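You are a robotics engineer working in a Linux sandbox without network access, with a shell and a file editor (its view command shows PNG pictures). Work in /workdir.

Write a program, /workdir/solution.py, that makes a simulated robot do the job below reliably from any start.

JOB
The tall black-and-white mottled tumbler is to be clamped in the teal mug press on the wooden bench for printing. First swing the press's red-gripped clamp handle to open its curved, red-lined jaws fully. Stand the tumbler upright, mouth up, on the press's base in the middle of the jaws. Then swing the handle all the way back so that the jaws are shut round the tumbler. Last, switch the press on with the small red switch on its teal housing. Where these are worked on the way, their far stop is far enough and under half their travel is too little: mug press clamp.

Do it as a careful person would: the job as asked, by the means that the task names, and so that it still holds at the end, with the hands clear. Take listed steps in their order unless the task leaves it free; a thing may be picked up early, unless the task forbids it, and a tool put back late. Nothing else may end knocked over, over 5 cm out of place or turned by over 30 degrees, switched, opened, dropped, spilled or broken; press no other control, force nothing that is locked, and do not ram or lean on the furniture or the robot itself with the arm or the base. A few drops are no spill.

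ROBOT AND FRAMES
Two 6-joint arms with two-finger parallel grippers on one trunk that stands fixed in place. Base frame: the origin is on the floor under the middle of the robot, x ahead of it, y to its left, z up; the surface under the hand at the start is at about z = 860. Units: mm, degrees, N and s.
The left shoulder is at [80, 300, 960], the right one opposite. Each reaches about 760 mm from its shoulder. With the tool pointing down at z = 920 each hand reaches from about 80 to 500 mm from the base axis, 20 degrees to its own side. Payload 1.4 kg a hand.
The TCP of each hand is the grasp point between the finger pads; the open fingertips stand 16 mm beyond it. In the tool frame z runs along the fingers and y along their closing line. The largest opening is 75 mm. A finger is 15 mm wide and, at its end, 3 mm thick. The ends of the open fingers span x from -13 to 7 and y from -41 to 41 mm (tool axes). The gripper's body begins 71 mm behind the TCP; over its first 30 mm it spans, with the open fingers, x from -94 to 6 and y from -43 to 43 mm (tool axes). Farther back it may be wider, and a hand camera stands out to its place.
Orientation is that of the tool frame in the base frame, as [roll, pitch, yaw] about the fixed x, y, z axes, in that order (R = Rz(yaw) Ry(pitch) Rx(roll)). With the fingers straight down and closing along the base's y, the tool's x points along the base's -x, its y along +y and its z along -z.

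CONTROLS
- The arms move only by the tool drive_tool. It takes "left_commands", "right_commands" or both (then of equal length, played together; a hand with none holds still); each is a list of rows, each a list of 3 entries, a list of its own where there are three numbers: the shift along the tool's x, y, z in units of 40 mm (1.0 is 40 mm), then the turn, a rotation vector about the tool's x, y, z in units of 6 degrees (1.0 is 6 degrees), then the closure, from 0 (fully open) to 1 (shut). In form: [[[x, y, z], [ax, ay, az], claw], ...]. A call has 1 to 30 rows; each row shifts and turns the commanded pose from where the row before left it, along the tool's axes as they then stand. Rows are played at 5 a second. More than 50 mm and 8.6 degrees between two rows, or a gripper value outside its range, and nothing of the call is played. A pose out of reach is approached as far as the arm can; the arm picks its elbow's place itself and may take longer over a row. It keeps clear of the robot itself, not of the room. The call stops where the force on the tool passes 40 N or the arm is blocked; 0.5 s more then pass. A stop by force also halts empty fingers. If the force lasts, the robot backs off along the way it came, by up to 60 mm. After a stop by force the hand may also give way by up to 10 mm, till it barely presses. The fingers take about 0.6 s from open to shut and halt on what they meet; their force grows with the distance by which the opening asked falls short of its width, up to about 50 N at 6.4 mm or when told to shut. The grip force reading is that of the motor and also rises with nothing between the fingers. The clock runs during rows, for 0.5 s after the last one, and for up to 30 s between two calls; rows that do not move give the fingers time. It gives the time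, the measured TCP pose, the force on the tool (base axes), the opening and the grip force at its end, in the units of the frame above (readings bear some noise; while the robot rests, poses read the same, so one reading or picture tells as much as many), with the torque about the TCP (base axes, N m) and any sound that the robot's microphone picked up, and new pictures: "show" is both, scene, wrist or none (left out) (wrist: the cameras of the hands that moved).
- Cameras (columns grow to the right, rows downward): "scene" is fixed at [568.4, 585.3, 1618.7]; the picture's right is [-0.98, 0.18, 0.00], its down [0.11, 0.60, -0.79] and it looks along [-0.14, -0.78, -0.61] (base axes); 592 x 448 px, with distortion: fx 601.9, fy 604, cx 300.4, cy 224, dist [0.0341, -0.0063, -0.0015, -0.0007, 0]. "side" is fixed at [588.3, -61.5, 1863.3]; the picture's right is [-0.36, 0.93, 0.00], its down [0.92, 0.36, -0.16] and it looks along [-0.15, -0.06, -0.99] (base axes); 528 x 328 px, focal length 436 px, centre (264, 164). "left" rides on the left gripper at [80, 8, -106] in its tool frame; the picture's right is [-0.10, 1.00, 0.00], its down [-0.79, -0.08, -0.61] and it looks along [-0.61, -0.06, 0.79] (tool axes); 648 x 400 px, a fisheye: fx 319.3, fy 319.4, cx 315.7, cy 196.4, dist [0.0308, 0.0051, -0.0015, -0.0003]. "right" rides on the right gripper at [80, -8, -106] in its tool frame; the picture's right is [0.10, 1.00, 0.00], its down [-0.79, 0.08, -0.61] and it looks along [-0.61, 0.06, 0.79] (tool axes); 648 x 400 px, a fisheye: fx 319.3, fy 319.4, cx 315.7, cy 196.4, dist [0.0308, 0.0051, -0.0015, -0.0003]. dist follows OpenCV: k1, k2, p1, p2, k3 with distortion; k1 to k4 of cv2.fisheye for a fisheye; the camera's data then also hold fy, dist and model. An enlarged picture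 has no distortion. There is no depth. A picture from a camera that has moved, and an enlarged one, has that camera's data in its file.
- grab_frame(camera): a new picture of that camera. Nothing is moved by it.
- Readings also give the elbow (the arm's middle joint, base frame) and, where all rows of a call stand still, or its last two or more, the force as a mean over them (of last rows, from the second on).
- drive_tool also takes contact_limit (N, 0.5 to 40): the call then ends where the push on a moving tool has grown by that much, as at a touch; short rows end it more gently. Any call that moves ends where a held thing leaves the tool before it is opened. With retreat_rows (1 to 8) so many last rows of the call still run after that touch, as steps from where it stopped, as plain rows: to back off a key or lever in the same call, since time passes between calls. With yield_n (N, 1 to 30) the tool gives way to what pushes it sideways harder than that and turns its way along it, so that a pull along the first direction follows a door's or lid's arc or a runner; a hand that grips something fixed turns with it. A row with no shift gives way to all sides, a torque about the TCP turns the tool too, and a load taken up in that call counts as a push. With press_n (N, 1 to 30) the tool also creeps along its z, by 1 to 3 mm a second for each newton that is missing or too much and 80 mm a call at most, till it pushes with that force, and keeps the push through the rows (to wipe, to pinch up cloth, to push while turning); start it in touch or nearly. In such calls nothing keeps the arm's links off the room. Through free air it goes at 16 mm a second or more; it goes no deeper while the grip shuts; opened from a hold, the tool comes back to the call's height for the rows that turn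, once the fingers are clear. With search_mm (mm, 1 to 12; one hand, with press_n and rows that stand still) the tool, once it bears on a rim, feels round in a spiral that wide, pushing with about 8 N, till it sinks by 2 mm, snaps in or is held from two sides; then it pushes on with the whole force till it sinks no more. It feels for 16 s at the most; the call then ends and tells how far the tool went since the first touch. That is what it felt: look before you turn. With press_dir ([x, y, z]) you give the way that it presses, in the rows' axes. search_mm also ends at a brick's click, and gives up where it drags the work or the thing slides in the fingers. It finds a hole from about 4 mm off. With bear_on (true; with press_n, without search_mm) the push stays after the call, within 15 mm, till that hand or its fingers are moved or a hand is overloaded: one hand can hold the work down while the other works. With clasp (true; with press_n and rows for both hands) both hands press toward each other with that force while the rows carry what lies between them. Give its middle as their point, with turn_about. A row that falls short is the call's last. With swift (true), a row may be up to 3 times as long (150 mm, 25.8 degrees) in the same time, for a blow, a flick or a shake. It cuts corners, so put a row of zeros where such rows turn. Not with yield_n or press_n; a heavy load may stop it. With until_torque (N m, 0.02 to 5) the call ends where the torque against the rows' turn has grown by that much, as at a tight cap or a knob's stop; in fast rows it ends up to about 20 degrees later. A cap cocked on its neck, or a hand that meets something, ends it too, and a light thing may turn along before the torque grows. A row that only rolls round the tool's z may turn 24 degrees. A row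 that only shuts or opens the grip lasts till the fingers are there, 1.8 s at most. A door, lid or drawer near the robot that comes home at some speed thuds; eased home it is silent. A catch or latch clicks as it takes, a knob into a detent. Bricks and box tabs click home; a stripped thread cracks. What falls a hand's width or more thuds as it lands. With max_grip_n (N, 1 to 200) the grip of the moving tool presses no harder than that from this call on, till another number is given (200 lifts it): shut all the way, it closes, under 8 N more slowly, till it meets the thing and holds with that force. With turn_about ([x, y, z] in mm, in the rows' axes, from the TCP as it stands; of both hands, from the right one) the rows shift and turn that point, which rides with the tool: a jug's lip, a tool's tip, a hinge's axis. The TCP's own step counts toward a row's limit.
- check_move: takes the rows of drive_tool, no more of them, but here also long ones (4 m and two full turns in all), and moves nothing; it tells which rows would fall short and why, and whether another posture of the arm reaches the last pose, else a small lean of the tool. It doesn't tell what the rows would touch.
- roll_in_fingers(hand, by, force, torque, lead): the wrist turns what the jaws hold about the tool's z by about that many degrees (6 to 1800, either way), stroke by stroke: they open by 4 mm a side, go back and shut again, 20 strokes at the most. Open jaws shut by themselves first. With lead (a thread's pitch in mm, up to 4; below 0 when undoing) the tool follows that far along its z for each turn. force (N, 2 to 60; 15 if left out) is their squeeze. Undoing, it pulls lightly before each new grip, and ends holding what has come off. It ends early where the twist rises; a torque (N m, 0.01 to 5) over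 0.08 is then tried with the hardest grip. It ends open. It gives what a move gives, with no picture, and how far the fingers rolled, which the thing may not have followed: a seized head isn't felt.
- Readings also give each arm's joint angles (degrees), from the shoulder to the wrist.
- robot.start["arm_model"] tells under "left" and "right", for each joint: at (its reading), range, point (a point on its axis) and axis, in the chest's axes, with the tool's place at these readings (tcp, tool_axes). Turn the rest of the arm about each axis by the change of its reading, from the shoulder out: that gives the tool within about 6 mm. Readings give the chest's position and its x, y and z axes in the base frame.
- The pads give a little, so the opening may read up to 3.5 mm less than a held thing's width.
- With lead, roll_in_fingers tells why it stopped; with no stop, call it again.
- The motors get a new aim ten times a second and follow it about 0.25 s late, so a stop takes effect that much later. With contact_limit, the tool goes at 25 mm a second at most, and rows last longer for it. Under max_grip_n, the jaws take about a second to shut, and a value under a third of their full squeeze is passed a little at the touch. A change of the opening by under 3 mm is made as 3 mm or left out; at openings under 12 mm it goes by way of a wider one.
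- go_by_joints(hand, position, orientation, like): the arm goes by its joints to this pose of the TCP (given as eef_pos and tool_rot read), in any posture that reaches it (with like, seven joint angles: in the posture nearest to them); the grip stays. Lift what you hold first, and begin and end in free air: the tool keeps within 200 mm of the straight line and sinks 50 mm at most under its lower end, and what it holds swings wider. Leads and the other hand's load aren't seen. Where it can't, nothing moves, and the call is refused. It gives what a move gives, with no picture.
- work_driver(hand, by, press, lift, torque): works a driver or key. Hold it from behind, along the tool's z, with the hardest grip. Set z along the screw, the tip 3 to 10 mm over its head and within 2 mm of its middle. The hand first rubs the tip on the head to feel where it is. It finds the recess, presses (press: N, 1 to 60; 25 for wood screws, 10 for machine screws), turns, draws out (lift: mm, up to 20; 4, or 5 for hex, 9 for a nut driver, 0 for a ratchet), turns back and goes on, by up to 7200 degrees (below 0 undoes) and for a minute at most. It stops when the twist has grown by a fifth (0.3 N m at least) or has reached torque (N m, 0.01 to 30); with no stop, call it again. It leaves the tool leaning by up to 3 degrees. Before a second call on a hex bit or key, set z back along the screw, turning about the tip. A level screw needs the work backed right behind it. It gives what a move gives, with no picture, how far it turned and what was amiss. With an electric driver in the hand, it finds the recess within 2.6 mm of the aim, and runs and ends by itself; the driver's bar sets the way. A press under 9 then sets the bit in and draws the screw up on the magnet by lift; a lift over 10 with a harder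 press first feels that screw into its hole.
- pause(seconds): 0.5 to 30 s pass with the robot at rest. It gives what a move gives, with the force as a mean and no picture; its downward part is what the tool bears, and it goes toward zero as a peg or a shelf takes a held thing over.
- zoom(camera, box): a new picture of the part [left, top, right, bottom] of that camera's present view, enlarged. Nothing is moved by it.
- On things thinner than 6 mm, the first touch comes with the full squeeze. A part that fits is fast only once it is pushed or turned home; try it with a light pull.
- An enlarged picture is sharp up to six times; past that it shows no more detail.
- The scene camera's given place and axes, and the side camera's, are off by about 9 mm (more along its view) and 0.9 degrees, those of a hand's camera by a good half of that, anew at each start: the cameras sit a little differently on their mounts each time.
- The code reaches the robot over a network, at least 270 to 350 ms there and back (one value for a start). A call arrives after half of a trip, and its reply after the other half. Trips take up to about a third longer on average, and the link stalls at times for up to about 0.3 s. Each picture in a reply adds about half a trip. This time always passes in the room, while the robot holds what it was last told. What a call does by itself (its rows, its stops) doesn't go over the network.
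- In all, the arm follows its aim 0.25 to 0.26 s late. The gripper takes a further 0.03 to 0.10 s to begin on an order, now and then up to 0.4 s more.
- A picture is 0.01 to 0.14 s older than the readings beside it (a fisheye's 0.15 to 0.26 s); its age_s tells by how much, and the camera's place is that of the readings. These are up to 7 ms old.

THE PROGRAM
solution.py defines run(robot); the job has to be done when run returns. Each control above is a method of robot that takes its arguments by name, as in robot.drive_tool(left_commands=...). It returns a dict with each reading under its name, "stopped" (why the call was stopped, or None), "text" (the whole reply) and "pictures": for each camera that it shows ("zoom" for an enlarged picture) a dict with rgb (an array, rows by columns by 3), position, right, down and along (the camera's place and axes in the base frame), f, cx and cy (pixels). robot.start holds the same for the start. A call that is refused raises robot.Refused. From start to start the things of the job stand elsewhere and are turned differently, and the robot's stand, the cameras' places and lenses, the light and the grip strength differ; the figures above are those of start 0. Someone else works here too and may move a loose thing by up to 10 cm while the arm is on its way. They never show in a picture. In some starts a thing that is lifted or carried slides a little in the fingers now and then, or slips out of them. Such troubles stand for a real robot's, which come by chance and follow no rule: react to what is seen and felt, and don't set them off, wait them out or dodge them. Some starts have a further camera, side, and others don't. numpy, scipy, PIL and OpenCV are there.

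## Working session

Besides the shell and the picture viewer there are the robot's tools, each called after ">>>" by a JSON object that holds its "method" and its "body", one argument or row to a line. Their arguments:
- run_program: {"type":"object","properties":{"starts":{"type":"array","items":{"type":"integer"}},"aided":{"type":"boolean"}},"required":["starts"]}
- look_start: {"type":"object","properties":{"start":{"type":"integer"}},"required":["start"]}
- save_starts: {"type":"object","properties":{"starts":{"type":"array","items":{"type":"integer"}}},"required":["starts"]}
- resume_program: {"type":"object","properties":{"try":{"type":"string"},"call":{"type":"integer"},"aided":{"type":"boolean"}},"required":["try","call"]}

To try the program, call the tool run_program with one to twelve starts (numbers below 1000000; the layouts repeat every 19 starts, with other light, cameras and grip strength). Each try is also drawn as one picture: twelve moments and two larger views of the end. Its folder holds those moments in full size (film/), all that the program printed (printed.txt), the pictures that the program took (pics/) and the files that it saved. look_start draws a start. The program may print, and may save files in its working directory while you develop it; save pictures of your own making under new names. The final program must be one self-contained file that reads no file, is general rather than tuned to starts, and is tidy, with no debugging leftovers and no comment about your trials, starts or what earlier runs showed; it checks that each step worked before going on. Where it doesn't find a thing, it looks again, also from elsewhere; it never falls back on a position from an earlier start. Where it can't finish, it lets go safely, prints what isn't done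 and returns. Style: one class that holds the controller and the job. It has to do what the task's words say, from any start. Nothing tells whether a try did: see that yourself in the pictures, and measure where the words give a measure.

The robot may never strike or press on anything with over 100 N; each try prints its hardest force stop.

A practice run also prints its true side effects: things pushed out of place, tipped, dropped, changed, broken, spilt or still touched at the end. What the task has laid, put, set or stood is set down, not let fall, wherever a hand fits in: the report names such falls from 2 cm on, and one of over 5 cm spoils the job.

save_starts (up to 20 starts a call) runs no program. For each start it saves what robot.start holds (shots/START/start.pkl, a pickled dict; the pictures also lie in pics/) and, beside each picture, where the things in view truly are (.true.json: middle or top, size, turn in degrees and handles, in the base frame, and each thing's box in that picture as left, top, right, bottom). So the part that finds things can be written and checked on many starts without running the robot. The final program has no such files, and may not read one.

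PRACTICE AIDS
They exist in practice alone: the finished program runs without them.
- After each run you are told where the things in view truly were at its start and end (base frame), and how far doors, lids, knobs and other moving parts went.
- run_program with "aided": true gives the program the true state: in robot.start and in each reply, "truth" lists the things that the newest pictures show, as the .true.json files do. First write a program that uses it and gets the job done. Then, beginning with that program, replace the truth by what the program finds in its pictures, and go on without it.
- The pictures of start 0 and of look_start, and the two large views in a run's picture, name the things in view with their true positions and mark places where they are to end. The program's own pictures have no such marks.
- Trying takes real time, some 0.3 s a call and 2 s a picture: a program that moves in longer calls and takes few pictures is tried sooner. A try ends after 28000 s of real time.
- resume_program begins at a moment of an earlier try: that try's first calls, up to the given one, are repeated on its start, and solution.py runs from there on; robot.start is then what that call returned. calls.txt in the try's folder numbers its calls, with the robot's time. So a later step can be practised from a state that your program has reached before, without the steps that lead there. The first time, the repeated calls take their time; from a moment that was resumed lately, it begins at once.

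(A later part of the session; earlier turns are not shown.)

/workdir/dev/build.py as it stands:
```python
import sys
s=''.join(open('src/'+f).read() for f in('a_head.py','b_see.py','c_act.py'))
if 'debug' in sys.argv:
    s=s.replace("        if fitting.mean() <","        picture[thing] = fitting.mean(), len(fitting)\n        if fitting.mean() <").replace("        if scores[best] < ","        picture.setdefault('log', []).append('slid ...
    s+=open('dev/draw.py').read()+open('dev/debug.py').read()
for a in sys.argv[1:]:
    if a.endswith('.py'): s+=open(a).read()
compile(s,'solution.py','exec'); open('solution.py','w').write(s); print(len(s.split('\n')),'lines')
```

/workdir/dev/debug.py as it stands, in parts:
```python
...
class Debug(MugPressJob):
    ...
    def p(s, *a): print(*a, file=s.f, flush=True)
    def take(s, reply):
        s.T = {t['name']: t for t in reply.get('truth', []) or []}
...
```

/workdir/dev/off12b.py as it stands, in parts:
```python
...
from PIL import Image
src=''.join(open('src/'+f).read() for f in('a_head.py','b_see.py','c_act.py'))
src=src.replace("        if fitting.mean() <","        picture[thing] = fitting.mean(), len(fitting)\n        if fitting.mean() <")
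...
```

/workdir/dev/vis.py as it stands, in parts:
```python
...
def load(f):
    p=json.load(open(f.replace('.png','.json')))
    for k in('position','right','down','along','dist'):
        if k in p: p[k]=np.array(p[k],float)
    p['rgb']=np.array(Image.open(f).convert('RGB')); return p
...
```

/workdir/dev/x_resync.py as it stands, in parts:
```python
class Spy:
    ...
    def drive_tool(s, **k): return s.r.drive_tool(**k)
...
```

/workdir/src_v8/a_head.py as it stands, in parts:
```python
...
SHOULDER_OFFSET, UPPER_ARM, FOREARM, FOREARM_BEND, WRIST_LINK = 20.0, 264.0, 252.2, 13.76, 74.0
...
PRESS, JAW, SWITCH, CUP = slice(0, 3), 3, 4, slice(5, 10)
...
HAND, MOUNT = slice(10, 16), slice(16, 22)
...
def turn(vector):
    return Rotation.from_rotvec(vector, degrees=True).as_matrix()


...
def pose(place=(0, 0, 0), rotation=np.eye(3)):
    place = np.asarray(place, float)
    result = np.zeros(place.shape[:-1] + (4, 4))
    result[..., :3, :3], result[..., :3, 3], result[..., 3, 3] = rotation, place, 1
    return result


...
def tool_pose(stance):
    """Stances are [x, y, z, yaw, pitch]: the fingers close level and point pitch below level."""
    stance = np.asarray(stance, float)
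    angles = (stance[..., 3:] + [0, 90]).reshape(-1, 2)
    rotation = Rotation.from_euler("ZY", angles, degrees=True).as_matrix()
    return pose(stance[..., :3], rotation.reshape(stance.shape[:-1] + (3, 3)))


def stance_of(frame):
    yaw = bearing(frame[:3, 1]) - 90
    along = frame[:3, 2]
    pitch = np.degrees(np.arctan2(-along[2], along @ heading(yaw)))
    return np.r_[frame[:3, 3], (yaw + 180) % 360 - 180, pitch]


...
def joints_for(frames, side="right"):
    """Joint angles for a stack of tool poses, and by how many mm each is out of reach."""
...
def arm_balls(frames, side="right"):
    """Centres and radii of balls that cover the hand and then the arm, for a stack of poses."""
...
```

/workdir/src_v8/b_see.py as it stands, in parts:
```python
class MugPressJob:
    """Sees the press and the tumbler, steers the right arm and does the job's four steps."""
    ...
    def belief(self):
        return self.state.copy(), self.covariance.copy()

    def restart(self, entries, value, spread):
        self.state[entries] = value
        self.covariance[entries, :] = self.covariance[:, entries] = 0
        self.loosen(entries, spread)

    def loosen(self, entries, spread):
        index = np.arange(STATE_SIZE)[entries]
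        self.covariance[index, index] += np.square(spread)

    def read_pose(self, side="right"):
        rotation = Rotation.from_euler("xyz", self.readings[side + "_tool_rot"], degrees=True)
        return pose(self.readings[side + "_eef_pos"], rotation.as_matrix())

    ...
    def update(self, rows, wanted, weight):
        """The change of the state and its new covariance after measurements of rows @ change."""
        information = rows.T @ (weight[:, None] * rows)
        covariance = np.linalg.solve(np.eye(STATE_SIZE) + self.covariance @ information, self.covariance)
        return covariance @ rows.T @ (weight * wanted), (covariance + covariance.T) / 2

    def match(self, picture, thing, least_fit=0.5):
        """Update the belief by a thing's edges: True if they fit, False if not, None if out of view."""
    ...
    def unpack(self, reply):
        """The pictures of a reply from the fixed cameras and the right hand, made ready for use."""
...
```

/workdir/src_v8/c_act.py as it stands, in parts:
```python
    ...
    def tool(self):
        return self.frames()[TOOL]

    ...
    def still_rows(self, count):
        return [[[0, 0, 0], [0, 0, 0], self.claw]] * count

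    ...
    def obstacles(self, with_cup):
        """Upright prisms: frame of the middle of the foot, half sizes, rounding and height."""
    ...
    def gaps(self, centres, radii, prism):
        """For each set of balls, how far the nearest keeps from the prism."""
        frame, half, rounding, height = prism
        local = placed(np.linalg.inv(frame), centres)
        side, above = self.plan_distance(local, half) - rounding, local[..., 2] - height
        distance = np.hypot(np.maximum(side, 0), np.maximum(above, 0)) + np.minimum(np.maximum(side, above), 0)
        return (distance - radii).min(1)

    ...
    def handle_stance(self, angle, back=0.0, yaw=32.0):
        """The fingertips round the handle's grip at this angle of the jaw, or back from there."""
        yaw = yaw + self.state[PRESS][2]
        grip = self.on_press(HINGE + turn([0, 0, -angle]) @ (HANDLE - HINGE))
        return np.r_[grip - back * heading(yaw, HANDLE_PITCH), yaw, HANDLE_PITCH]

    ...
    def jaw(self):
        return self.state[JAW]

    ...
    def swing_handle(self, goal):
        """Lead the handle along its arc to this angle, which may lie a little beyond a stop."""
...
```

>>> {"method": "run_program", "body": {
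  "starts": [123],
  "aided": true
}}

```text
start 123: the program ran to its end; ended at 165 s after 73 calls; force stops 0; side effects: none; picture: runs/037_start123/film.png
truly, at the start (base frame, mm): mug press clamp middle [663.0, -125.0, 928.0], turned to 0.0 degrees (shut 0.0, open 40.0); tall tumbler middle [440.0, -239.0, 965.0], turned 79.0 degrees; mug press cuff top [690.0, -160.0, 882.0], turned -90.0 degrees; mug press power switch middle [610.0, -288.0, 912.0], turned to -0.0 degrees (shut 0.0, open 44.0); jar candle middle [547.0, 412.0, 900.0], turned -12.0 degrees; badge blank middle [490.0, 100.0, 864.0], turned 90.0 degrees; mug press middle [710.0, -200.0, 935.0], turned -90.0 degrees; craft bench column 4 top drawer middle [597.0, -171.0, 727.0], slid to 0.0 (shut 0.0, open 410.0); craft paint bottle middle [635.0, 370.0, 907.0], turned -160.0 degrees; badge blank middle [565.0, 100.0, 864.0], turned 90.0 degrees; craft bench column 3 top drawer middle [592.0, 275.0, 706.0], slid to 0.0 (shut 0.0, open 410.0); badge press middle [685.0, 230.0, 922.0], turned -90.0 degrees; badge blank middle [640.0, 100.0, 864.0], turned 90.0 degrees; tag engraver start button middle [614.0, 550.0, 913.0], slid to -0.0 (shut 0.0, open 3.0); twine spool middle [717.0, 389.0, 890.0], turned -154.0 degrees; craft bench column 4 second drawer middle [597.0, -171.0, 580.0], slid to 0.0 (shut 0.0, open 410.0)
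truly, at the end (base frame, mm): mug press clamp middle [710.0, -85.0, 928.0], turned to 39.9 degrees (shut 0.0, open 40.0); tall tumbler middle [428.0, 14.0, 965.0], turned 112.0 degrees; mug press cuff top [690.0, -160.0, 882.0], turned -90.0 degrees; mug press power switch middle [610.0, -287.0, 912.0], turned to -0.0 degrees (shut 0.0, open 44.0); jar candle middle [547.0, 412.0, 900.0], turned -12.0 degrees; badge blank middle [490.0, 100.0, 864.0], turned 90.0 degrees; badge blank middle [565.0, 100.0, 864.0], turned 90.0 degrees; badge blank middle [640.0, 100.0, 864.0], turned 90.0 degrees; mug press middle [710.0, -200.0, 935.0], turned -90.0 degrees; craft paint bottle middle [635.0, 370.0, 907.0], turned -160.0 degrees; craft bench column 3 top drawer middle [592.0, 275.0, 706.0], slid to 0.0 (shut 0.0, open 410.0); sequin pot middle [798.0, 76.0, 880.0], turned -177.0 degrees; craft bench column 4 top drawer middle [597.0, -171.0, 727.0], slid to 0.0 (shut 0.0, open 410.0); badge press middle [685.0, 230.0, 922.0], turned -90.0 degrees; tag engraver start button middle [614.0, 550.0, 913.0], slid to -0.0 (shut 0.0, open 3.0); twine spool middle [717.0, 389.0, 890.0], turned -154.0 degrees
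truly, parts that move: mug press clamp turns from 0 (shut) to 40 (open) degrees: 0 at the start, 0 to 40 on the way, 39.9 at the end; mug press power switch turns from 0 (shut) to 44 (open) degrees: -0 at the start, -0 to -0 on the way, -0 at the end; craft bench column 4 top drawer slides from 0 (shut) to 410 (open) mm: 0 at the start, 0 to 0 on the way, 0 at the end; craft bench column 3 top drawer slides from 0 (shut) to 410 (open) mm: 0 at the start, 0 to 0 on the way, 0 at the end; tag engraver start button slides from 0 (shut) to 3 (open) mm: -0 at the start, -0 to -0 on the way, -0 at the end; craft bench column 4 second drawer slides from 0 (shut) to 410 (open) mm: 0 at the start, 0 to 0 on the way, 0 at the end; air purifier door turns from 0 (shut) to 110 (open) degrees: 0 at the start, 0 to 0 on the way, 0 at the end; badge press lever turns from 0 (shut) to 65 (open) degrees: -0 at the start, -0 to -0 on the way, -0 at the end
Traceback (most recent call last):
  File "solution.py", line 1344, in run
    try: j.run()
         ~~~~~^^
  File "solution.py", line 1276, in run
    step()
    ~~~~^^
  File "solution.py", line 1211, in open_clamp
    self.swing_handle(JAW_TRAVEL + 6)
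    ~~~~~~~~~~~~~~~~~^^^^^^^^^^^^^^^^
  File "solution.py", line 1372, in _swing
    raise SystemError('stop')
SystemError: stop

t 164.6 pics 55
```

```bash
cd /workdir && grep PROBE runs/037_start123/trace.txt | sed -E 's/ +/ /g'
```

```text
 PROBE gripped 118.3 fit 0.73 H [-2.4 4.3 14. -0.3 -4.1 0.5] true [637.5 -47. 961.3 31. 27.3] read [639.9 -51.3 947.3 30.4 30.6] cmd [639.5 -50.2 947.4 30.4 30.7] q [20.8 43.3 0. 70.6 7.3 80.3 -2.3] F [3. 1.1 1. ] jaw 24.9
 PROBE end 123.3 fit 0.74 H [-4.4 3.2 11.3 -0.4 -3.7 0.1] true [675.8 -21.9 961.1 30. 31.2] read [680.2 -25.1 949.8 29.9 34.2] cmd [693.6 -17.4 943.8 30.4 30.7] q [22. 65. 0. 27.2 32.4 81.9 -2. ] F [3.1 1.4 7.8] jaw 40.0
 PROBE end 124.7 fit 0.71 H [-4.4 3.3 11.3 -0.4 -3.7 0. ] true [675.8 -21.8 961.1 30. 31.3] read [680.2 -25.1 949.8 29.9 34.2] cmd [693.6 -17.4 943.8 30.4 30.7] q [22. 65. 0. 27.3 32.4 81.8 -2. ] F [2.5 0.7 8.8] jaw 40.0
 PROBE end 126.1 fit 0.71 H [-4.5 3.2 11.4 -0.4 -3.7 0.1] true [675.7 -21.9 961.2 30. 31.3] read [680.2 -25.1 949.8 29.9 34.2] cmd [693.6 -17.4 943.8 30.4 30.7] q [22. 65. 0. 27.3 32.3 81.8 -2. ] F [3.5 1.6 8.3] jaw 40.0
 PROBE relaxed 129.3 fit 0.70 H [-5.6 4.1 10.8 -0.3 -3.7 0.1] true [675.8 -22.5 961.4 30. 31. ] read [681.4 -26.6 950.6 29.8 34.1] cmd [680.2 -25.1 949.8 29.9 34.2] q [21.9 65.1 0. 26.9 32.4 81.9 -2.1] F [0.6 0.7 0.7] jaw 39.9
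 PROBE relaxed 130.7 fit 0.73 H [-5.6 4.1 10.8 -0.3 -3.7 0.1] true [675.8 -22.5 961.4 30. 31. ] read [681.4 -26.6 950.6 29.8 34.1] cmd [680.2 -25.1 949.8 29.9 34.2] q [21.9 65.1 0. 26.9 32.4 81.9 -2.1] F [ 0. 0.9 -0.1] jaw 39.9
 PROBE open 134.8 fit 0.71 H [-6.1 3.9 10.3 -0.3 -3.7 0.1] true [674.4 -22.9 959.3 29.9 31.6] read [680.5 -26.8 949. 29.8 34.6] cmd [680.2 -25.1 949.8 29.9 34.2] q [21.9 65.5 0. 26.2 33.2 81.9 -2.1] F [ 0.3 -0.3 0.3] jaw 39.9
 PROBE left 138.9 fit 0.77 H [-1.6 6.6 13.7 -0.5 -3.4 1.2] true [ 631.2 -48. 1003.7 31.2 32.6] read [632.8 -54.6 990. 29.9 35.2] cmd [ 633. -55.4 1003.5 30.1 34.3] q [20.9 43.8 0. 56.8 25.1 80.9 -2.5] F [-3.3 -2. -3.3] jaw 39.9
 PROBE left 140.3 fit 0.77 H [-1.7 6.5 13.9 -0.5 -3.5 1.3] true [ 631.2 -48.1 1004.2 31.1 32.4] read [632.9 -54.6 990.3 29.8 35.1] cmd [ 633. -55.4 1003.5 30.1 34.3] q [20.9 43.7 0. 56.7 25.1 80.9 -2.5] F [-3.5 -0.6 -5. ] jaw 39.9
 PROBE left 141.7 fit 0.77 H [-1.7 6.6 13.7 -0.5 -3.6 1.2] true [ 631.1 -48.3 1004.6 31.1 32.3] read [632.8 -54.9 990.9 29.8 35.1] cmd [ 633. -55.4 1003.5 30.1 34.3] q [20.9 43.7 0. 56.7 25.2 80.9 -2.5] F [-3.9 -0.7 -3.2] jaw 39.9
 PROBE (-10, 0, 0) 144.9 fit 0.77 H [-0.1 4.4 14.2 -0.5 -3.4 0.9] true [ 625.2 -50.7 1001.8 30.7 32.2] read [625.3 -55.1 987.6 29.7 34.9] cmd [624.1 -52.8 993.1 29.6 34.2] q [21.3 41.2 0. 62. 22.1 81.4 -2.4] F [3.6 1.4 0.7] jaw 39.9
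 PROBE (0, 0, 10) 147.9 fit 0.79 H [-1. 4. 14.4 -0.4 -4. 1. ] true [ 624.9 -51.1 1011.8 30.8 31.7] read [625.9 -55.1 997.4 29.7 34.9] cmd [626.1 -53.2 993.5 29.4 35.3] q [21.3 41.5 0. 59.2 24.6 81.4 -2.4] F [-3.9 -1.8 -0.7] jaw 39.9
 PROBE (0, 0, -10) 151.0 fit 0.78 H [-0.7 4.5 14.4 -0.5 -3.5 0.9] true [ 626.2 -50.1 1003.8 30.7 31.7] read [626.9 -54.6 989.4 29.7 34.5] cmd [627.2 -53. 989.6 29.5 34. ] q [21.3 41.3 0. 61.7 21.9 81.4 -2.4] F [2.8 0.9 1. ] jaw 39.9
 PROBE (-30, -20, 0) 154.4 fit 0.75 H [-0.9 6.2 15.9 -0.8 -3.2 1.3] true [ 598. -67.6 1002. 31.2 31.9] read [598.9 -73.8 986.1 29.8 34.2] cmd [598.5 -74.1 991.6 30.1 33.5] q [20.2 32.6 0. 76.7 15.5 80.2 -2.8] F [5.6 2.9 0.7] jaw 39.9
 PROBE (0, 0, 30) 157.7 fit 0.72 H [-2.2 5.5 14.8 -0.3 -4.1 1.4] true [ 598. -68.4 1025.4 31.3 31.1] read [ 600.2 -73.9 1010.6 29.8 34.5] cmd [ 599.6 -73.7 1022.6 30.2 33.6] q [20.2 32.7 0. 70.7 21.6 80.2 -2.8] F [-0.1 0.1 -2.3] jaw 39.9
 PROBE (0, 0, -30) 161.2 fit 0.75 H [-1.2 6.5 15.9 -0.8 -3.4 1.2] true [600.1 -66.8 996.5 31.3 31.8] read [601.3 -73.3 980.6 30.1 34.2] cmd [602.1 -73.3 971.8 30.1 34.6] q [20.1 33.4 0. 76.8 14.7 79.9 -2.9] F [0. 0.3 1.3] jaw 39.9
 PROBE (0, 0, 30) 164.6 fit 0.67 H [-1.5 5.2 14.9 -0.4 -3.9 1.4] true [ 600.5 -67.5 1022.1 31.7 31.4] read [ 602. -72.7 1007.2 30.2 34.5] cmd [ 602.1 -73.1 1017.1 30.5 33.5] q [20.1 33.4 0. 70.4 21.4 79.7 -3. ] F [-0.1 -0.1 -1.8] jaw 39.9
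```

```bash
cd /workdir && cat > dev/x_swing2.py <<'EOF'

def probe(s, tag, r=None):
    if r is None:
        r = s.robot.drive_tool(right_commands=s.still_rows(1), show='wrist'); s.readings.update(r); s.take(r)
    pic = s.unpack(r)[-1]; keep = s.belief(); best = None
    for f in (0, .5, 1, -.5):
        s.state, s.covariance = keep[0].copy(), keep[1].copy()
        s.state[HAND] += f * np.array([-13, -1.6, -34, -2.3, 5.5, .6]); s.loosen(HAND, [4, 4, 6, 1, 1, 1])
        s.restart(JAW, s.T.get('mug press clamp', {}).get('now', s.state[JAW]), 1)
        s.match(pic, 'press', 0.0)
        if best is None or pic['press'][0] > best[0]: best = pic['press'][0], s.state[HAND].copy(), stance_of(s.tool())
    s.p('   PROBE', tag, '%.1f' % r['clock'], 'fit %.2f' % best[0], 'H', best[1], 'true', best[2], 'read', stance_of(s.read_pose()), 'cmd', stance_of(s.command), 'q', np.array(r['right_joint angles']), 'jaw', s.T.get('mug press clamp', {}).get('now'), [l for l in r['text'].split('\n') if 'reach' in l or 'longer' in l])
    s.state, s.covariance = keep
_see = Debug.see_jaw
def _s(s, reply):
    probe(s, 'same call', reply); probe(s, 'next'); probe(s, 'next')
    _see(s, {})
    if s.jaw() > 38:
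        s.rounds = getattr(s, 'rounds', 0) + 1
        if s.rounds > 2: raise SystemError('stop')
        s.swing_handle(24)
    elif getattr(s, 'rounds', 0): s.swing_handle(46)
Debug.see_jaw = _s
EOF
python dev/build.py debug dev/x_swing2.py
```

```text
1370 lines
```

>>> {"method": "run_program", "body": {
  "starts": [123,1016],
  "aided": true
}}

```text
start 123: the program ran to its end; ended at 271 s after 117 calls; force stops 0; side effects: none; picture: runs/038_start123/film.png
truly, at the start (base frame, mm): mug press clamp middle [663.0, -125.0, 928.0], turned to 0.0 degrees (shut 0.0, open 40.0); tall tumbler middle [440.0, -239.0, 965.0], turned 79.0 degrees; mug press cuff top [690.0, -160.0, 882.0], turned -90.0 degrees; mug press power switch middle [610.0, -288.0, 912.0], turned to -0.0 degrees (shut 0.0, open 44.0); jar candle middle [547.0, 412.0, 900.0], turned -12.0 degrees; badge blank middle [490.0, 100.0, 864.0], turned 90.0 degrees; mug press middle [710.0, -200.0, 935.0], turned -90.0 degrees; craft bench column 4 top drawer middle [597.0, -171.0, 727.0], slid to 0.0 (shut 0.0, open 410.0); craft paint bottle middle [635.0, 370.0, 907.0], turned -160.0 degrees; badge blank middle [565.0, 100.0, 864.0], turned 90.0 degrees; craft bench column 3 top drawer middle [592.0, 275.0, 706.0], slid to 0.0 (shut 0.0, open 410.0); badge press middle [685.0, 230.0, 922.0], turned -90.0 degrees; badge blank middle [640.0, 100.0, 864.0], turned 90.0 degrees; tag engraver start button middle [614.0, 550.0, 913.0], slid to -0.0 (shut 0.0, open 3.0); twine spool middle [717.0, 389.0, 890.0], turned -154.0 degrees; craft bench column 4 second drawer middle [597.0, -171.0, 580.0], slid to 0.0 (shut 0.0, open 410.0)
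truly, at the end (base frame, mm): mug press clamp middle [710.0, -85.0, 928.0], turned to 39.9 degrees (shut 0.0, open 40.0); tall tumbler middle [422.0, 13.0, 965.0], turned 108.0 degrees; mug press cuff top [690.0, -160.0, 882.0], turned -90.0 degrees; mug press power switch middle [610.0, -287.0, 912.0], turned to -0.0 degrees (shut 0.0, open 44.0); jar candle middle [547.0, 412.0, 900.0], turned -12.0 degrees; badge blank middle [640.0, 100.0, 864.0], turned 90.0 degrees; badge blank middle [565.0, 100.0, 864.0], turned 90.0 degrees; badge blank middle [490.0, 100.0, 864.0], turned 90.0 degrees; mug press middle [710.0, -200.0, 935.0], turned -90.0 degrees; craft paint bottle middle [635.0, 370.0, 907.0], turned -160.0 degrees; sequin pot middle [798.0, 76.0, 880.0], turned -177.0 degrees; craft bench column 3 top drawer middle [592.0, 275.0, 706.0], slid to 0.0 (shut 0.0, open 410.0); badge press lever middle [741.0, 230.0, 1084.0], turned to -0.0 degrees (shut 0.0, open 65.0); badge press middle [685.0, 230.0, 922.0], turned -90.0 degrees; craft bench column 4 top drawer middle [597.0, -171.0, 727.0], slid to 0.0 (shut 0.0, open 410.0); tag engraver start button middle [614.0, 550.0, 913.0], slid to -0.0 (shut 0.0, open 3.0)
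truly, parts that move: mug press clamp turns from 0 (shut) to 40 (open) degrees: 0 at the start, 0 to 40 on the way, 39.9 at the end; mug press power switch turns from 0 (shut) to 44 (open) degrees: -0 at the start, -0 to -0 on the way, -0 at the end; craft bench column 4 top drawer slides from 0 (shut) to 410 (open) mm: 0 at the start, 0 to 0 on the way, 0 at the end; craft bench column 3 top drawer slides from 0 (shut) to 410 (open) mm: 0 at the start, 0 to 0 on the way, 0 at the end; tag engraver start button slides from 0 (shut) to 3 (open) mm: -0 at the start, -0 to -0 on the way, -0 at the end; craft bench column 4 second drawer slides from 0 (shut) to 410 (open) mm: 0 at the start, 0 to 0 on the way, 0 at the end; air purifier door turns from 0 (shut) to 110 (open) degrees: 0 at the start, 0 to 0 on the way, 0 at the end; badge press lever turns from 0 (shut) to 65 (open) degrees: -0 at the start, -0 to -0 on the way, -0 at the end
getattr(s, 'rounds', 0): s.swing_handle(46)
                                  ~~~~~~~~~~~~~~^^^^
  File "solution.py", line 1202, in swing_handle
    self.leave_handle(65)
    ~~~~~~~~~~~~~~~~~^^^^
  File "solution.py", line 1169, in leave_handle
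    self.see_jaw(self.go(pose((0, 0, 20)) @ self.tool() @ pose((0, 0, -distance)), 15, show="both"))
    ~~~~~~~~~~~~^^^^^^^^^^^^^^^^^^^^^^^^^^^^^^^^^^^^^^^^^^^^^^^^^^^^^^^^^^^^^^^^^^^^^^^^^^^^^^^^^^^^
  File "solution.py", line 1366, in _s
    if s.rounds > 2: raise SystemError('stop')
                     ^^^^^^^^^^^^^^^^^^^^^^^^^
SystemError: stop

t 269.3 pics 92

start 1016: the program ran to its end; ended at 256 s after 113 calls; force stops 0; side effects: none; picture: runs/038_start1016/film.png
truly, at the start (base frame, mm): mug press clamp middle [663.0, -125.0, 928.0], turned to 0.0 degrees (shut 0.0, open 40.0); tall tumbler middle [440.0, -239.0, 965.0], turned 79.0 degrees; mug press cuff top [690.0, -160.0, 882.0], turned -90.0 degrees; mug press power switch middle [610.0, -288.0, 912.0], turned to -0.0 degrees (shut 0.0, open 44.0); jar candle middle [547.0, 412.0, 900.0], turned -12.0 degrees; badge blank middle [490.0, 100.0, 864.0], turned 90.0 degrees; mug press middle [710.0, -200.0, 935.0], turned -90.0 degrees; craft bench column 4 top drawer middle [597.0, -171.0, 727.0], slid to 0.0 (shut 0.0, open 410.0); craft paint bottle middle [635.0, 370.0, 907.0], turned -160.0 degrees; badge blank middle [565.0, 100.0, 864.0], turned 90.0 degrees; craft bench column 3 top drawer middle [592.0, 275.0, 706.0], slid to 0.0 (shut 0.0, open 410.0); badge press middle [685.0, 230.0, 922.0], turned -90.0 degrees; badge blank middle [640.0, 100.0, 864.0], turned 90.0 degrees; twine spool middle [717.0, 389.0, 890.0], turned -154.0 degrees; tag engraver start button middle [614.0, 550.0, 913.0], slid to -0.0 (shut 0.0, open 3.0); craft bench column 4 second drawer middle [597.0, -171.0, 580.0], slid to 0.0 (shut 0.0, open 410.0)
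truly, at the end (base frame, mm): mug press clamp middle [710.0, -85.0, 928.0], turned to 40.0 degrees (shut 0.0, open 40.0); tall tumbler middle [428.0, 5.0, 965.0], turned 108.0 degrees; mug press cuff top [690.0, -160.0, 882.0], turned -90.0 degrees; mug press power switch middle [610.0, -287.0, 912.0], turned to -0.0 degrees (shut 0.0, open 44.0); jar candle middle [547.0, 412.0, 900.0], turned -12.0 degrees; badge blank middle [640.0, 100.0, 864.0], turned 90.0 degrees; badge blank middle [565.0, 100.0, 864.0], turned 90.0 degrees; badge blank middle [490.0, 100.0, 864.0], turned 90.0 degrees; mug press middle [710.0, -200.0, 935.0], turned -90.0 degrees; craft paint bottle middle [635.0, 370.0, 907.0], turned -160.0 degrees; sequin pot middle [798.0, 76.0, 880.0], turned -177.0 degrees; craft bench column 3 top drawer middle [592.0, 275.0, 706.0], slid to 0.0 (shut 0.0, open 410.0); craft bench column 4 top drawer middle [597.0, -171.0, 727.0], slid to 0.0 (shut 0.0, open 410.0); badge press middle [685.0, 230.0, 922.0], turned -90.0 degrees; badge press lever middle [741.0, 230.0, 1084.0], turned to -0.0 degrees (shut 0.0, open 65.0); bead pot middle [909.0, 69.0, 890.0], turned 177.0 degrees
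truly, parts that move: mug press clamp turns from 0 (shut) to 40 (open) degrees: 0 at the start, 0 to 40 on the way, 40 at the end; mug press power switch turns from 0 (shut) to 44 (open) degrees: -0 at the start, -0 to -0 on the way, -0 at the end; craft bench column 4 top drawer slides from 0 (shut) to 410 (open) mm: 0 at the start, 0 to 0 on the way, 0 at the end; craft bench column 3 top drawer slides from 0 (shut) to 410 (open) mm: 0 at the start, 0 to 0 on the way, 0 at the end; tag engraver start button slides from 0 (shut) to 3 (open) mm: -0 at the start, -0 to -0 on the way, -0 at the end; craft bench column 4 second drawer slides from 0 (shut) to 410 (open) mm: 0 at the start, 0 to 0 on the way, 0 at the end; badge press lever turns from 0 (shut) to 65 (open) degrees: -0 at the start, -0 to -0 on the way, -0 at the end
getattr(s, 'rounds', 0): s.swing_handle(46)
                                  ~~~~~~~~~~~~~~^^^^
  File "solution.py", line 1202, in swing_handle
    self.leave_handle(65)
    ~~~~~~~~~~~~~~~~~^^^^
  File "solution.py", line 1169, in leave_handle
    self.see_jaw(self.go(pose((0, 0, 20)) @ self.tool() @ pose((0, 0, -distance)), 15, show="both"))
    ~~~~~~~~~~~~^^^^^^^^^^^^^^^^^^^^^^^^^^^^^^^^^^^^^^^^^^^^^^^^^^^^^^^^^^^^^^^^^^^^^^^^^^^^^^^^^^^^
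  File "solution.py", line 1366, in _s
    if s.rounds > 2: raise SystemError('stop')
                     ^^^^^^^^^^^^^^^^^^^^^^^^^
SystemError: stop

t 254.4 pics 88
```

```bash
cd /workdir; ls runs | tail -3; for d in $(ls -d runs/* | tail -2); do echo $d; grep -E "PROBE|swing_han(/_d)? [0-9]+ " $d/trace.txt | sed -E 's/ +/ /g' | cut -c1-250; done
```

```text
037_start123
038_start1016
038_start123
runs/038_start1016
 PROBE same call 97.3 fit 0.86 H [ 1.8 1.8 14.3 -0.7 -5.1 0.5] true [ 596.8 -87.7 1003.6 40.8 26.8] read [595. -89.5 989.3 40.1 30.2] cmd [593. -89.8 992. 40.5 30.3] q [15.8 30.2 0. 82. 10.7 67.3 -9.9] jaw 24.3 []
 PROBE next 99.2 fit 0.86 H [ 1.7 1.7 14.2 -0.6 -5.2 0.5] true [ 596.6 -87.9 1003.5 40.7 26.6] read [594.9 -89.6 989.3 40.1 30.2] cmd [593. -89.8 992. 40.5 30.3] q [15.8 30.2 0. 82.1 10.7 67.3 -9.9] jaw 24.3 []
 PROBE next 100.8 fit 0.85 H [ 1.8 1.8 14.1 -0.6 -5.2 0.5] true [ 596.7 -87.9 1003.4 40.7 26.6] read [594.9 -89.7 989.3 40.1 30.2] cmd [593. -89.8 992. 40.5 30.3] q [15.8 30.2 0. 82.1 10.7 67.3 -9.9] jaw 24.3 []
122.0 open_clam/swing_han/_d 11 [678.9 -26.8 962.7 30.9 31.5] lead [ 0.2 2.6 -0.7 -5.2 -0.3 0.2] F [-9.7 -4.4 3.7] o 19.4 g 59.6 
 PROBE same call 128.3 fit 0.85 H [ 1.6 2.1 13.7 -0.7 -4. 1.2] true [ 625.2 -56.2 1004. 31.4 32.7] read [623.6 -58.3 990.3 30.1 35.7] cmd [ 626.6 -58.5 1000.7 30.2 34.8] q [20.9 41.4 0. 60.4 24.5 80.6 -2.8] jaw 40.0 []
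 PROBE next 130.0 fit 0.83 H [ 1.7 2.2 13.8 -0.7 -4.1 1.2] true [ 625.4 -56.1 1004.5 31.3 32.6] read [623.7 -58.3 990.7 30. 35.7] cmd [ 626.6 -58.5 1000.7 30.2 34.8] q [20.8 41.4 0. 60.3 24.5 80.6 -2.8] jaw 40.0 []
 PROBE next 131.7 fit 0.85 H [ 1.5 2.1 13.7 -0.7 -4.2 1.2] true [ 625.2 -56.5 1004.5 31.3 32.5] read [623.7 -58.6 990.8 30. 35.7] cmd [ 626.6 -58.5 1000.7 30.2 34.8] q [20.8 41.4 0. 60.3 24.5 80.6 -2.8] jaw 40.0 []
152.0 am/swing_han/leave_han/_s/swing_han/_d 9 [643.9 -51.6 957.8 32.4 26.7] lead [ 0.2 -1.3 0.7 0.6 0.8 0.1] F [11. 3.7 0.1] o 19.4 g 59.9 
 PROBE same call 158.2 fit 0.75 H [ 0.6 2.7 15.1 -0.5 -4.7 0.4] true [ 594.6 -79. 1002.8 32.1 26. ] read [594. -81.7 987.7 31.6 29.7] cmd [591. -84.2 990.4 31.9 30. ] q [19.1 28.4 0. 85.9 6. 77.8 -4.1] jaw 26.3 []
 PROBE next 160.0 fit 0.77 H [ 0.5 2.6 15.1 -0.5 -4.8 0.4] true [ 594.5 -79.2 1002.8 32.1 25.9] read [594. -81.8 987.7 31.6 29.7] cmd [591. -84.2 990.4 31.9 30. ] q [19.1 28.4 0. 86. 6. 77.8 -4.1] jaw 26.3 []
 PROBE next 161.6 fit 0.71 H [ 0.5 2.6 15.2 -0.5 -4.7 0.4] true [ 594.5 -79.3 1002.8 32.1 25.9] read [594. -81.9 987.6 31.6 29.7] cmd [591. -84.2 990.4 31.9 30. ] q [19.1 28.4 0. 86. 6. 77.8 -4.1] jaw 26.3 []
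181.6 _s/swing_han/leave_han/_s/swing_han/_d 10 [677.6 -26.2 944.5 30.7 33.6] lead [ 0.2 0.1 1.2 -6.9 -0.3 0. ] F [-5.2 -2.2 2.7] o 18.8 g 59.9 
 PROBE same call 187.9 fit 0.82 H [-13.3 -2.9 -20.7 -3.1 1.6 1.2] true [614. -59.8 950.8 31.1 40.8] read [627.3 -56.9 971.5 30. 37.8] cmd [630.3 -56.5 991.1 30. 36.1] q [20.9 44.4 0. 58.1 25.8 80.7 -2.8] jaw 39.7 []
 PROBE next 189.7 fit 0.82 H [ 1.6 2.7 12.4 -0.7 -4.4 1.1] true [630.4 -53.9 987.8 31.2 33.9] read [628.8 -56.6 975.4 29.9 37.3] cmd [630.3 -56.5 991.1 30. 36.1] q [20.9 44.4 0. 57.6 25.8 80.7 -2.8] jaw 39.7 []
 PROBE next 191.2 fit 0.86 H [ 1.6 2.7 12.5 -0.7 -4.3 1.2] true [630.5 -54. 988.3 31.2 33.9] read [628.9 -56.7 975.8 29.9 37.2] cmd [630.3 -56.5 991.1 30. 36.1] q [20.9 44.4 0. 57.6 25.8 80.7 -2.8] jaw 39.7 []
215.2 _s/swing_han/leave_han/_s/swing_han/_d 9 [643.6 -51.3 960.8 32.4 26.1] lead [ 0.2 -0.8 -0.2 1.5 0.9 -0.1] F [10.2 4. 0.1] o 19.4 g 60.3 
 PROBE same call 221.4 fit 0.72 H [ 0.3 2.9 15.6 -0.4 -4.7 0.4] true [ 595.1 -79.6 1010.9 31.9 24. ] read [594.8 -82.5 995.3 31.5 27.8] cmd [593.3 -83.6 997.3 31.8 28.3] q [19. 27.3 0. 87.3 3.8 78. -4. ] jaw 26.2 []
 PROBE next 223.2 fit 0.71 H [-1.2 0.9 15.5 -0.8 -4.4 1.3] true [ 593.5 -81.7 1010.8 32.7 24.5] read [594.7 -82.6 995.3 31.4 27.8] cmd [593.3 -83.6 997.3 31.8 28.3] q [19. 27.3 0. 87.4 3.8 78. -4. ] jaw 26.2 []
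 PROBE next 224.8 fit 0.74 H [-1.1 0.9 15.4 -0.8 -4.4 1.3] true [ 593.6 -81.8 1010.6 32.7 24.5] read [594.7 -82.7 995.2 31.4 27.8] cmd [593.3 -83.6 997.3 31.8 28.3] q [19. 27.3 0. 87.4 3.9 78. -4. ] jaw 26.2 []
244.9 _s/swing_han/leave_han/_s/swing_han/_d 11 [682.5 -23.4 962.7 31.1 30.4] lead [ 0.2 2.2 -0.8 -4.1 -0.2 -0. ] F [-8.1 -4.1 3.5] o 19.1 g 60.2 
 PROBE same call 251.2 fit 0.87 H [ 1.2 3.3 13.6 -0.7 -4.3 0.9] true [ 632.2 -50.9 1004.2 31.2 30.3] read [631. -54.2 990.6 30.1 33.5] cmd [ 632.3 -55.7 1003.6 30.2 32.6] q [20.9 41.7 0. 61.4 20.9 80.6 -2.4] jaw 40.0 []
 PROBE next 252.9 fit 0.89 H [ 1.2 3.3 13.8 -0.7 -4.3 0.9] true [ 632.3 -51. 1004.8 31.2 30.1] read [631.1 -54.3 991. 30.1 33.4] cmd [ 632.3 -55.7 1003.6 30.2 32.6] q [20.9 41.7 0. 61.3 20.9 80.6 -2.4] jaw 40.0 []
 PROBE next 254.4 fit 0.82 H [ 0.1 2. 14. -0.9 -3.9 1.7] true [ 631.5 -52.6 1005.3 31.9 30.6] read [631.4 -54.6 991.3 30.1 33.4] cmd [ 632.3 -55.7 1003.6 30.2 32.6] q [20.9 41.7 0. 61.3 20.9 80.6 -2.4] jaw 40.0 []
runs/038_start123
 PROBE same call 103.4 fit 0.84 H [-2.4 6.3 13.8 -0.4 -5. 0.8] true [ 595.8 -76.3 1006.6 42. 26.3] read [598.2 -82.6 992.8 41. 29.6] cmd [593.8 -85.8 996.6 41.2 29.8] q [16.2 31.3 0. 80. 11.3 66.8 -9.9] jaw 24.4 []
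 PROBE next 105.3 fit 0.82 H [-2.3 6.2 13.8 -0.4 -4.9 0.8] true [ 595.9 -76.6 1006.6 42. 26.3] read [598.2 -82.8 992.8 41. 29.6] cmd [593.8 -85.8 996.6 41.2 29.8] q [16.2 31.2 0. 80. 11.3 66.8 -9.9] jaw 24.4 []
 PROBE next 107.0 fit 0.83 H [-1. 7.5 13.8 -0.3 -5.1 0.2] true [ 597.2 -75.4 1006.6 41.3 26. ] read [598.2 -82.9 992.8 41. 29.6] cmd [593.8 -85.8 996.6 41.2 29.8] q [16.2 31.2 0. 80. 11.3 66.8 -9.9] jaw 24.4 []
128.8 open_clam/swing_han/_d 11 [670.3 -24.3 931. 29.7 36.2] lead [ 0. -0.6 1. -8.6 -0.6 -0.6] F [-8.4 -3.9 1.9] o 19.2 g 60.2 
 PROBE same call 135.3 fit 0.74 H [ -9.6 4.4 -10.4 -1.8 -0. 0.8] true [611.5 -48.9 957.9 30. 40.9] read [621.1 -53.3 968.3 29.2 40. ] cmd [624.2 -54.5 986.2 29.7 38. ] q [21.7 45.2 0. 56.2 29. 81.8 -2.1] jaw 39.8 []
 PROBE next 137.2 fit 0.79 H [ 0.7 8. 12.8 -0.4 -3.7 0.8] true [623.5 -44.5 984.8 30.3 36.4] read [622.8 -52.5 972. 29.3 39.4] cmd [624.2 -54.5 986.2 29.7 38. ] q [21.7 45.2 0. 55.6 29. 81.8 -2.1] jaw 39.8 []
 PROBE next 138.9 fit 0.79 H [-0.2 7.4 13. -0.5 -3.5 1.2] true [622.7 -45.1 985.4 30.6 36.6] read [622.9 -52.5 972.4 29.3 39.4] cmd [624.2 -54.5 986.2 29.7 38. ] q [21.7 45.2 0. 55.6 29. 81.8 -2.1] jaw 39.8 []
161.7 am/swing_han/leave_han/_s/swing_han/_d 9 [644.2 -44.3 962.1 32.3 25.9] lead [ 0.1 -1.4 1.2 1.4 0.6 0.1] F [10.9 3.7 -0.1] o 19.2 g 60.2 
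 PROBE same call 168.2 fit 0.79 H [-1.7 7.9 14.7 -0.1 -5.1 0. ] true [ 594.3 -67.5 1009.3 32.4 24.7] read [596. -75.4 994.6 32.3 28.9] cmd [592.6 -78.6 996.4 32.5 29.1] q [19.6 28.7 0. 84.5 6.4 77.8 -4.2] jaw 26.0 []
 PROBE next 170.0 fit 0.69 H [-3.3 6.2 14.9 -0.3 -4.7 0.9] true [ 592.6 -69.3 1009.4 33.1 25.2] read [595.9 -75.5 994.5 32.2 28.9] cmd [592.6 -78.6 996.4 32.5 29.1] q [19.6 28.7 0. 84.6 6.4 77.8 -4.3] jaw 26.0 []
 PROBE next 171.7 fit 0.75 H [-3.3 6.1 14.9 -0.3 -4.6 0.9] true [ 592.6 -69.5 1009.4 33.1 25.2] read [595.9 -75.6 994.5 32.2 28.9] cmd [592.6 -78.6 996.4 32.5 29.1] q [19.5 28.7 0. 84.6 6.4 77.8 -4.3] jaw 26.0 []
196.4 _s/swing_han/leave_han/_s/swing_han/_d 11 [674. -22.8 937.1 30.2 35. ] lead [ 0. -1.5 3.5 -9.3 -0.3 -0.2] F [-1.4 -1.4 3.2] o 19.0 g 60.3 
 PROBE same call 202.9 fit 0.84 H [-23.2 -1.2 -43.5 -3.7 4.1 0.6] true [606.2 -53.3 945.5 30.1 41.8] read [629.4 -52.1 989. 29.8 36.3] cmd [629.9 -53.6 992.9 30. 36.5] q [21.4 44.2 0. 55.5 27.1 81.5 -2.4] jaw 39.2 []
 PROBE next 204.7 fit 0.77 H [-0. 7.6 13.9 -0.3 -4.3 0.6] true [ 630.2 -44.3 1006.4 30.5 32.5] read [630.2 -51.9 992.5 29.7 35.9] cmd [629.9 -53.6 992.9 30. 36.5] q [21.4 44.2 0. 54.9 27.3 81.5 -2.4] jaw 39.2 []
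 PROBE next 206.3 fit 0.80 H [-0. 7.5 13.9 -0.4 -4.3 0.7] true [ 630.3 -44.4 1006.6 30.5 32.5] read [630.3 -51.9 992.7 29.7 35.9] cmd [629.9 -53.6 992.9 30. 36.5] q [21.4 44.2 0. 54.9 27.3 81.5 -2.4] jaw 39.2 []
226.8 _s/swing_han/leave_han/_s/swing_han/_d 8 [643.2 -46. 963.6 31.9 26.2] lead [ 0.1 -1.6 1. 0.9 0.4 -0.1] F [11.3 3.7 -1.3] o 19.5 g 60.3 
 PROBE same call 233.3 fit 0.69 H [-2.9 6.1 15.6 -0.6 -4.2 0.9] true [ 594.4 -72.2 1020.6 32.4 24.2] read [ 597.3 -78.3 1005. 31.4 27.4] cmd [ 593.9 -80.1 1007.1 31.7 27.7] q [19.5 27.6 0. 84.9 5.6 78.5 -4. ] jaw 26.6 []
 PROBE next 235.1 fit 0.69 H [-3. 6.1 15.4 -0.5 -4.3 0.9] true [ 594.3 -72.3 1020.4 32.3 24.1] read [ 597.3 -78.4 1005. 31.4 27.4] cmd [ 593.9 -80.1 1007.1 31.7 27.7] q [19.4 27.6 0. 85. 5.6 78.5 -4. ] jaw 26.6 []
 PROBE next 236.8 fit 0.72 H [-2.9 6.1 15.6 -0.6 -4.3 0.9] true [ 594.3 -72.4 1020.5 32.3 24.3] read [ 597.2 -78.5 1004.9 31.4 27.5] cmd [ 593.9 -80.1 1007.1 31.7 27.7] q [19.4 27.6 0. 85. 5.6 78.5 -4. ] jaw 26.6 []
259.2 _s/swing_han/leave_han/_s/swing_han/_d 10 [668.3 -25.5 922.7 30. 37.6] lead [ 0. -2.2 3.2 -10.8 -0.5 -0.3] F [-6.7 -3.4 2.4] o 19.0 g 60.2 
 PROBE same call 265.9 fit 0.27 H [-26.5 -0.1 -26.8 -3.9 3.4 -1. ] true [601.3 -51.3 976.5 28.6 40.2] read [ 627.8 -51.2 1003.3 29.7 35.2] cmd [627.2 -53.4 994.4 29.8 37.1] q [21.6 42.9 0. 55.2 27.5 81.6 -2.2] jaw 39.9 []
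 PROBE next 267.6 fit 0.82 H [-3.8 5.2 4.8 -0.8 -2.2 1.3] true [ 621.6 -47.4 1003.2 31. 34.8] read [625.4 -52.6 998.4 29.6 36.3] cmd [627.2 -53.4 994.4 29.8 37.1] q [21.6 43.1 0. 55.3 28.3 81.6 -2.2] jaw 39.9 []
 PROBE next 269.3 fit 0.83 H [-1.5 5.9 14.2 -0.3 -3.9 1.5] true [ 625. -46.1 1016.5 31.3 32.6] read [ 626.5 -52. 1002.3 29.7 35.7] cmd [627.2 -53.4 994.4 29.8 37.1] q [21.6 43.1 0. 54.7 28.4 81.6 -2.2] jaw 39.9 []
```

```bash
cd /workdir
cat > dev/off13.py <<'EOF'
import pickle,types
exec(''.join(open('src/'+f).read() for f in('a_head.py','b_see.py','c_act.py')))
np.set_printoptions(precision=0,suppress=True,linewidth=200)
st=pickle.load(open('shots/123/start.pkl','rb'))
j=MugPressJob(types.SimpleNamespace(start=st)); j.known={'press','cup'}
def span(S,H):
    g=tool_pose(S); f=pose(g[:,:3,3]-H[:3],turn(-H[3:])@g[:,:3,:3]); q,_=joints_for(f)
    fold=np.radians(q[:,2]-FOREARM_BEND); return np.sqrt(UPPER_ARM**2+FOREARM**2+2*UPPER_ARM*FOREARM*np.cos(fold))
names='base h1 h2 h3 sw fixjaw movjaw bar grip L R cup'.split()
for X in (690,640):
  j.state[PRESS]=X,-160,0; j.state[CUP]=X,-165,882,0,0
  for HANDLE_PITCH in (27,22,19,16):
    print('press',X,'pitch',HANDLE_PITCH,'span at 40/46 (H big)',span(np.array([j.handle_stance(a) for a in (40,46)]),np.array([-2,4,14,-.3,-4.2,.6])),'(H 0)',span(np.array([j.handle_stance(a) for a in (40,46)]),np.zeros(6)))
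    for a in (-4,0,12,24,40,46):
        j.state[JAW]=np.clip(a,0,40); S=np.array([j.handle_stance(a,b) for b in (0,20,35,65)]); c,r=arm_balls(tool_pose(S))
        g=[j.gaps(c,r,p).min() for p in j.obstacles(True)]; q,_=joints_for(tool_pose(S))
        if X==690: print('    ',a,' '.join('%s %.0f'%(n,v) for n,v in zip(names,g) if v<45 and n not in('grip',)),'| j4',q[:,3].min().round(),q[:,3].max().round())
EOF
python dev/off13.py
```

```text
press 690 pitch 27 span at 40/46 (H big) [490. 506.] (H 0) [481. 497.]
     -4 fixjaw 21 movjaw 21 bar 9 cup 24 | j4 -6.0 -3.0
     0 fixjaw 21 movjaw 21 bar 8 cup 23 | j4 -5.0 -3.0
     12 fixjaw 25 movjaw 19 bar 8 cup 18 | j4 -3.0 -2.0
     24 fixjaw 28 movjaw 16 bar 8 cup 15 | j4 0.0 1.0
     40 fixjaw 28 movjaw 12 bar 8 cup 16 | j4 6.0 10.0
     46 fixjaw 30 movjaw 11 bar 10 cup 13 | j4 8.0 15.0
press 690 pitch 22 span at 40/46 (H big) [472. 488.] (H 0) [464. 480.]
     -4 fixjaw 21 movjaw 21 bar 9 cup 23 | j4 -15.0 -14.0
     0 fixjaw 21 movjaw 21 bar 9 cup 23 | j4 -15.0 -14.0
     12 fixjaw 25 movjaw 19 bar 9 cup 21 | j4 -13.0 -13.0
     24 fixjaw 26 movjaw 16 bar 9 cup 16 | j4 -11.0 -9.0
     40 fixjaw 26 movjaw 9 bar 9 cup 16 | j4 -6.0 -1.0
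     46 base 36 fixjaw 28 movjaw 8 bar 10 cup 13 | j4 -4.0 3.0
press 690 pitch 19 span at 40/46 (H big) [462. 479.] (H 0) [455. 471.]
     -4 fixjaw 21 movjaw 21 bar 9 cup 23 | j4 -21.0 -20.0
     0 fixjaw 21 movjaw 21 bar 9 cup 23 | j4 -21.0 -20.0
     12 fixjaw 25 movjaw 19 bar 9 cup 22 | j4 -19.0 -19.0
     24 fixjaw 25 movjaw 15 bar 9 cup 17 | j4 -17.0 -15.0
     40 base 40 fixjaw 24 movjaw 7 bar 9 cup 16 | j4 -13.0 -8.0
     46 base 30 fixjaw 26 movjaw 6 bar 11 cup 13 | j4 -11.0 -4.0
press 690 pitch 16 span at 40/46 (H big) [453. 469.] (H 0) [446. 462.]
     -4 fixjaw 20 movjaw 20 bar 10 cup 23 | j4 -28.0 -27.0
     0 fixjaw 21 movjaw 21 bar 10 cup 23 | j4 -27.0 -27.0
     12 fixjaw 24 movjaw 19 bar 10 cup 23 | j4 -26.0 -24.0
     24 fixjaw 25 movjaw 15 bar 10 cup 17 | j4 -24.0 -21.0
     40 base 34 fixjaw 23 movjaw 6 bar 10 cup 16 | j4 -20.0 -14.0
     46 base 23 fixjaw 24 movjaw 4 bar 11 cup 13 | j4 -18.0 -10.0
press 640 pitch 27 span at 40/46 (H big) [446. 462.] (H 0) [437. 453.]
press 640 pitch 22 span at 40/46 (H big) [428. 444.] (H 0) [420. 436.]
press 640 pitch 19 span at 40/46 (H big) [418. 434.] (H 0) [411. 427.]
press 640 pitch 16 span at 40/46 (H big) [408. 425.] (H 0) [402. 418.]
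```

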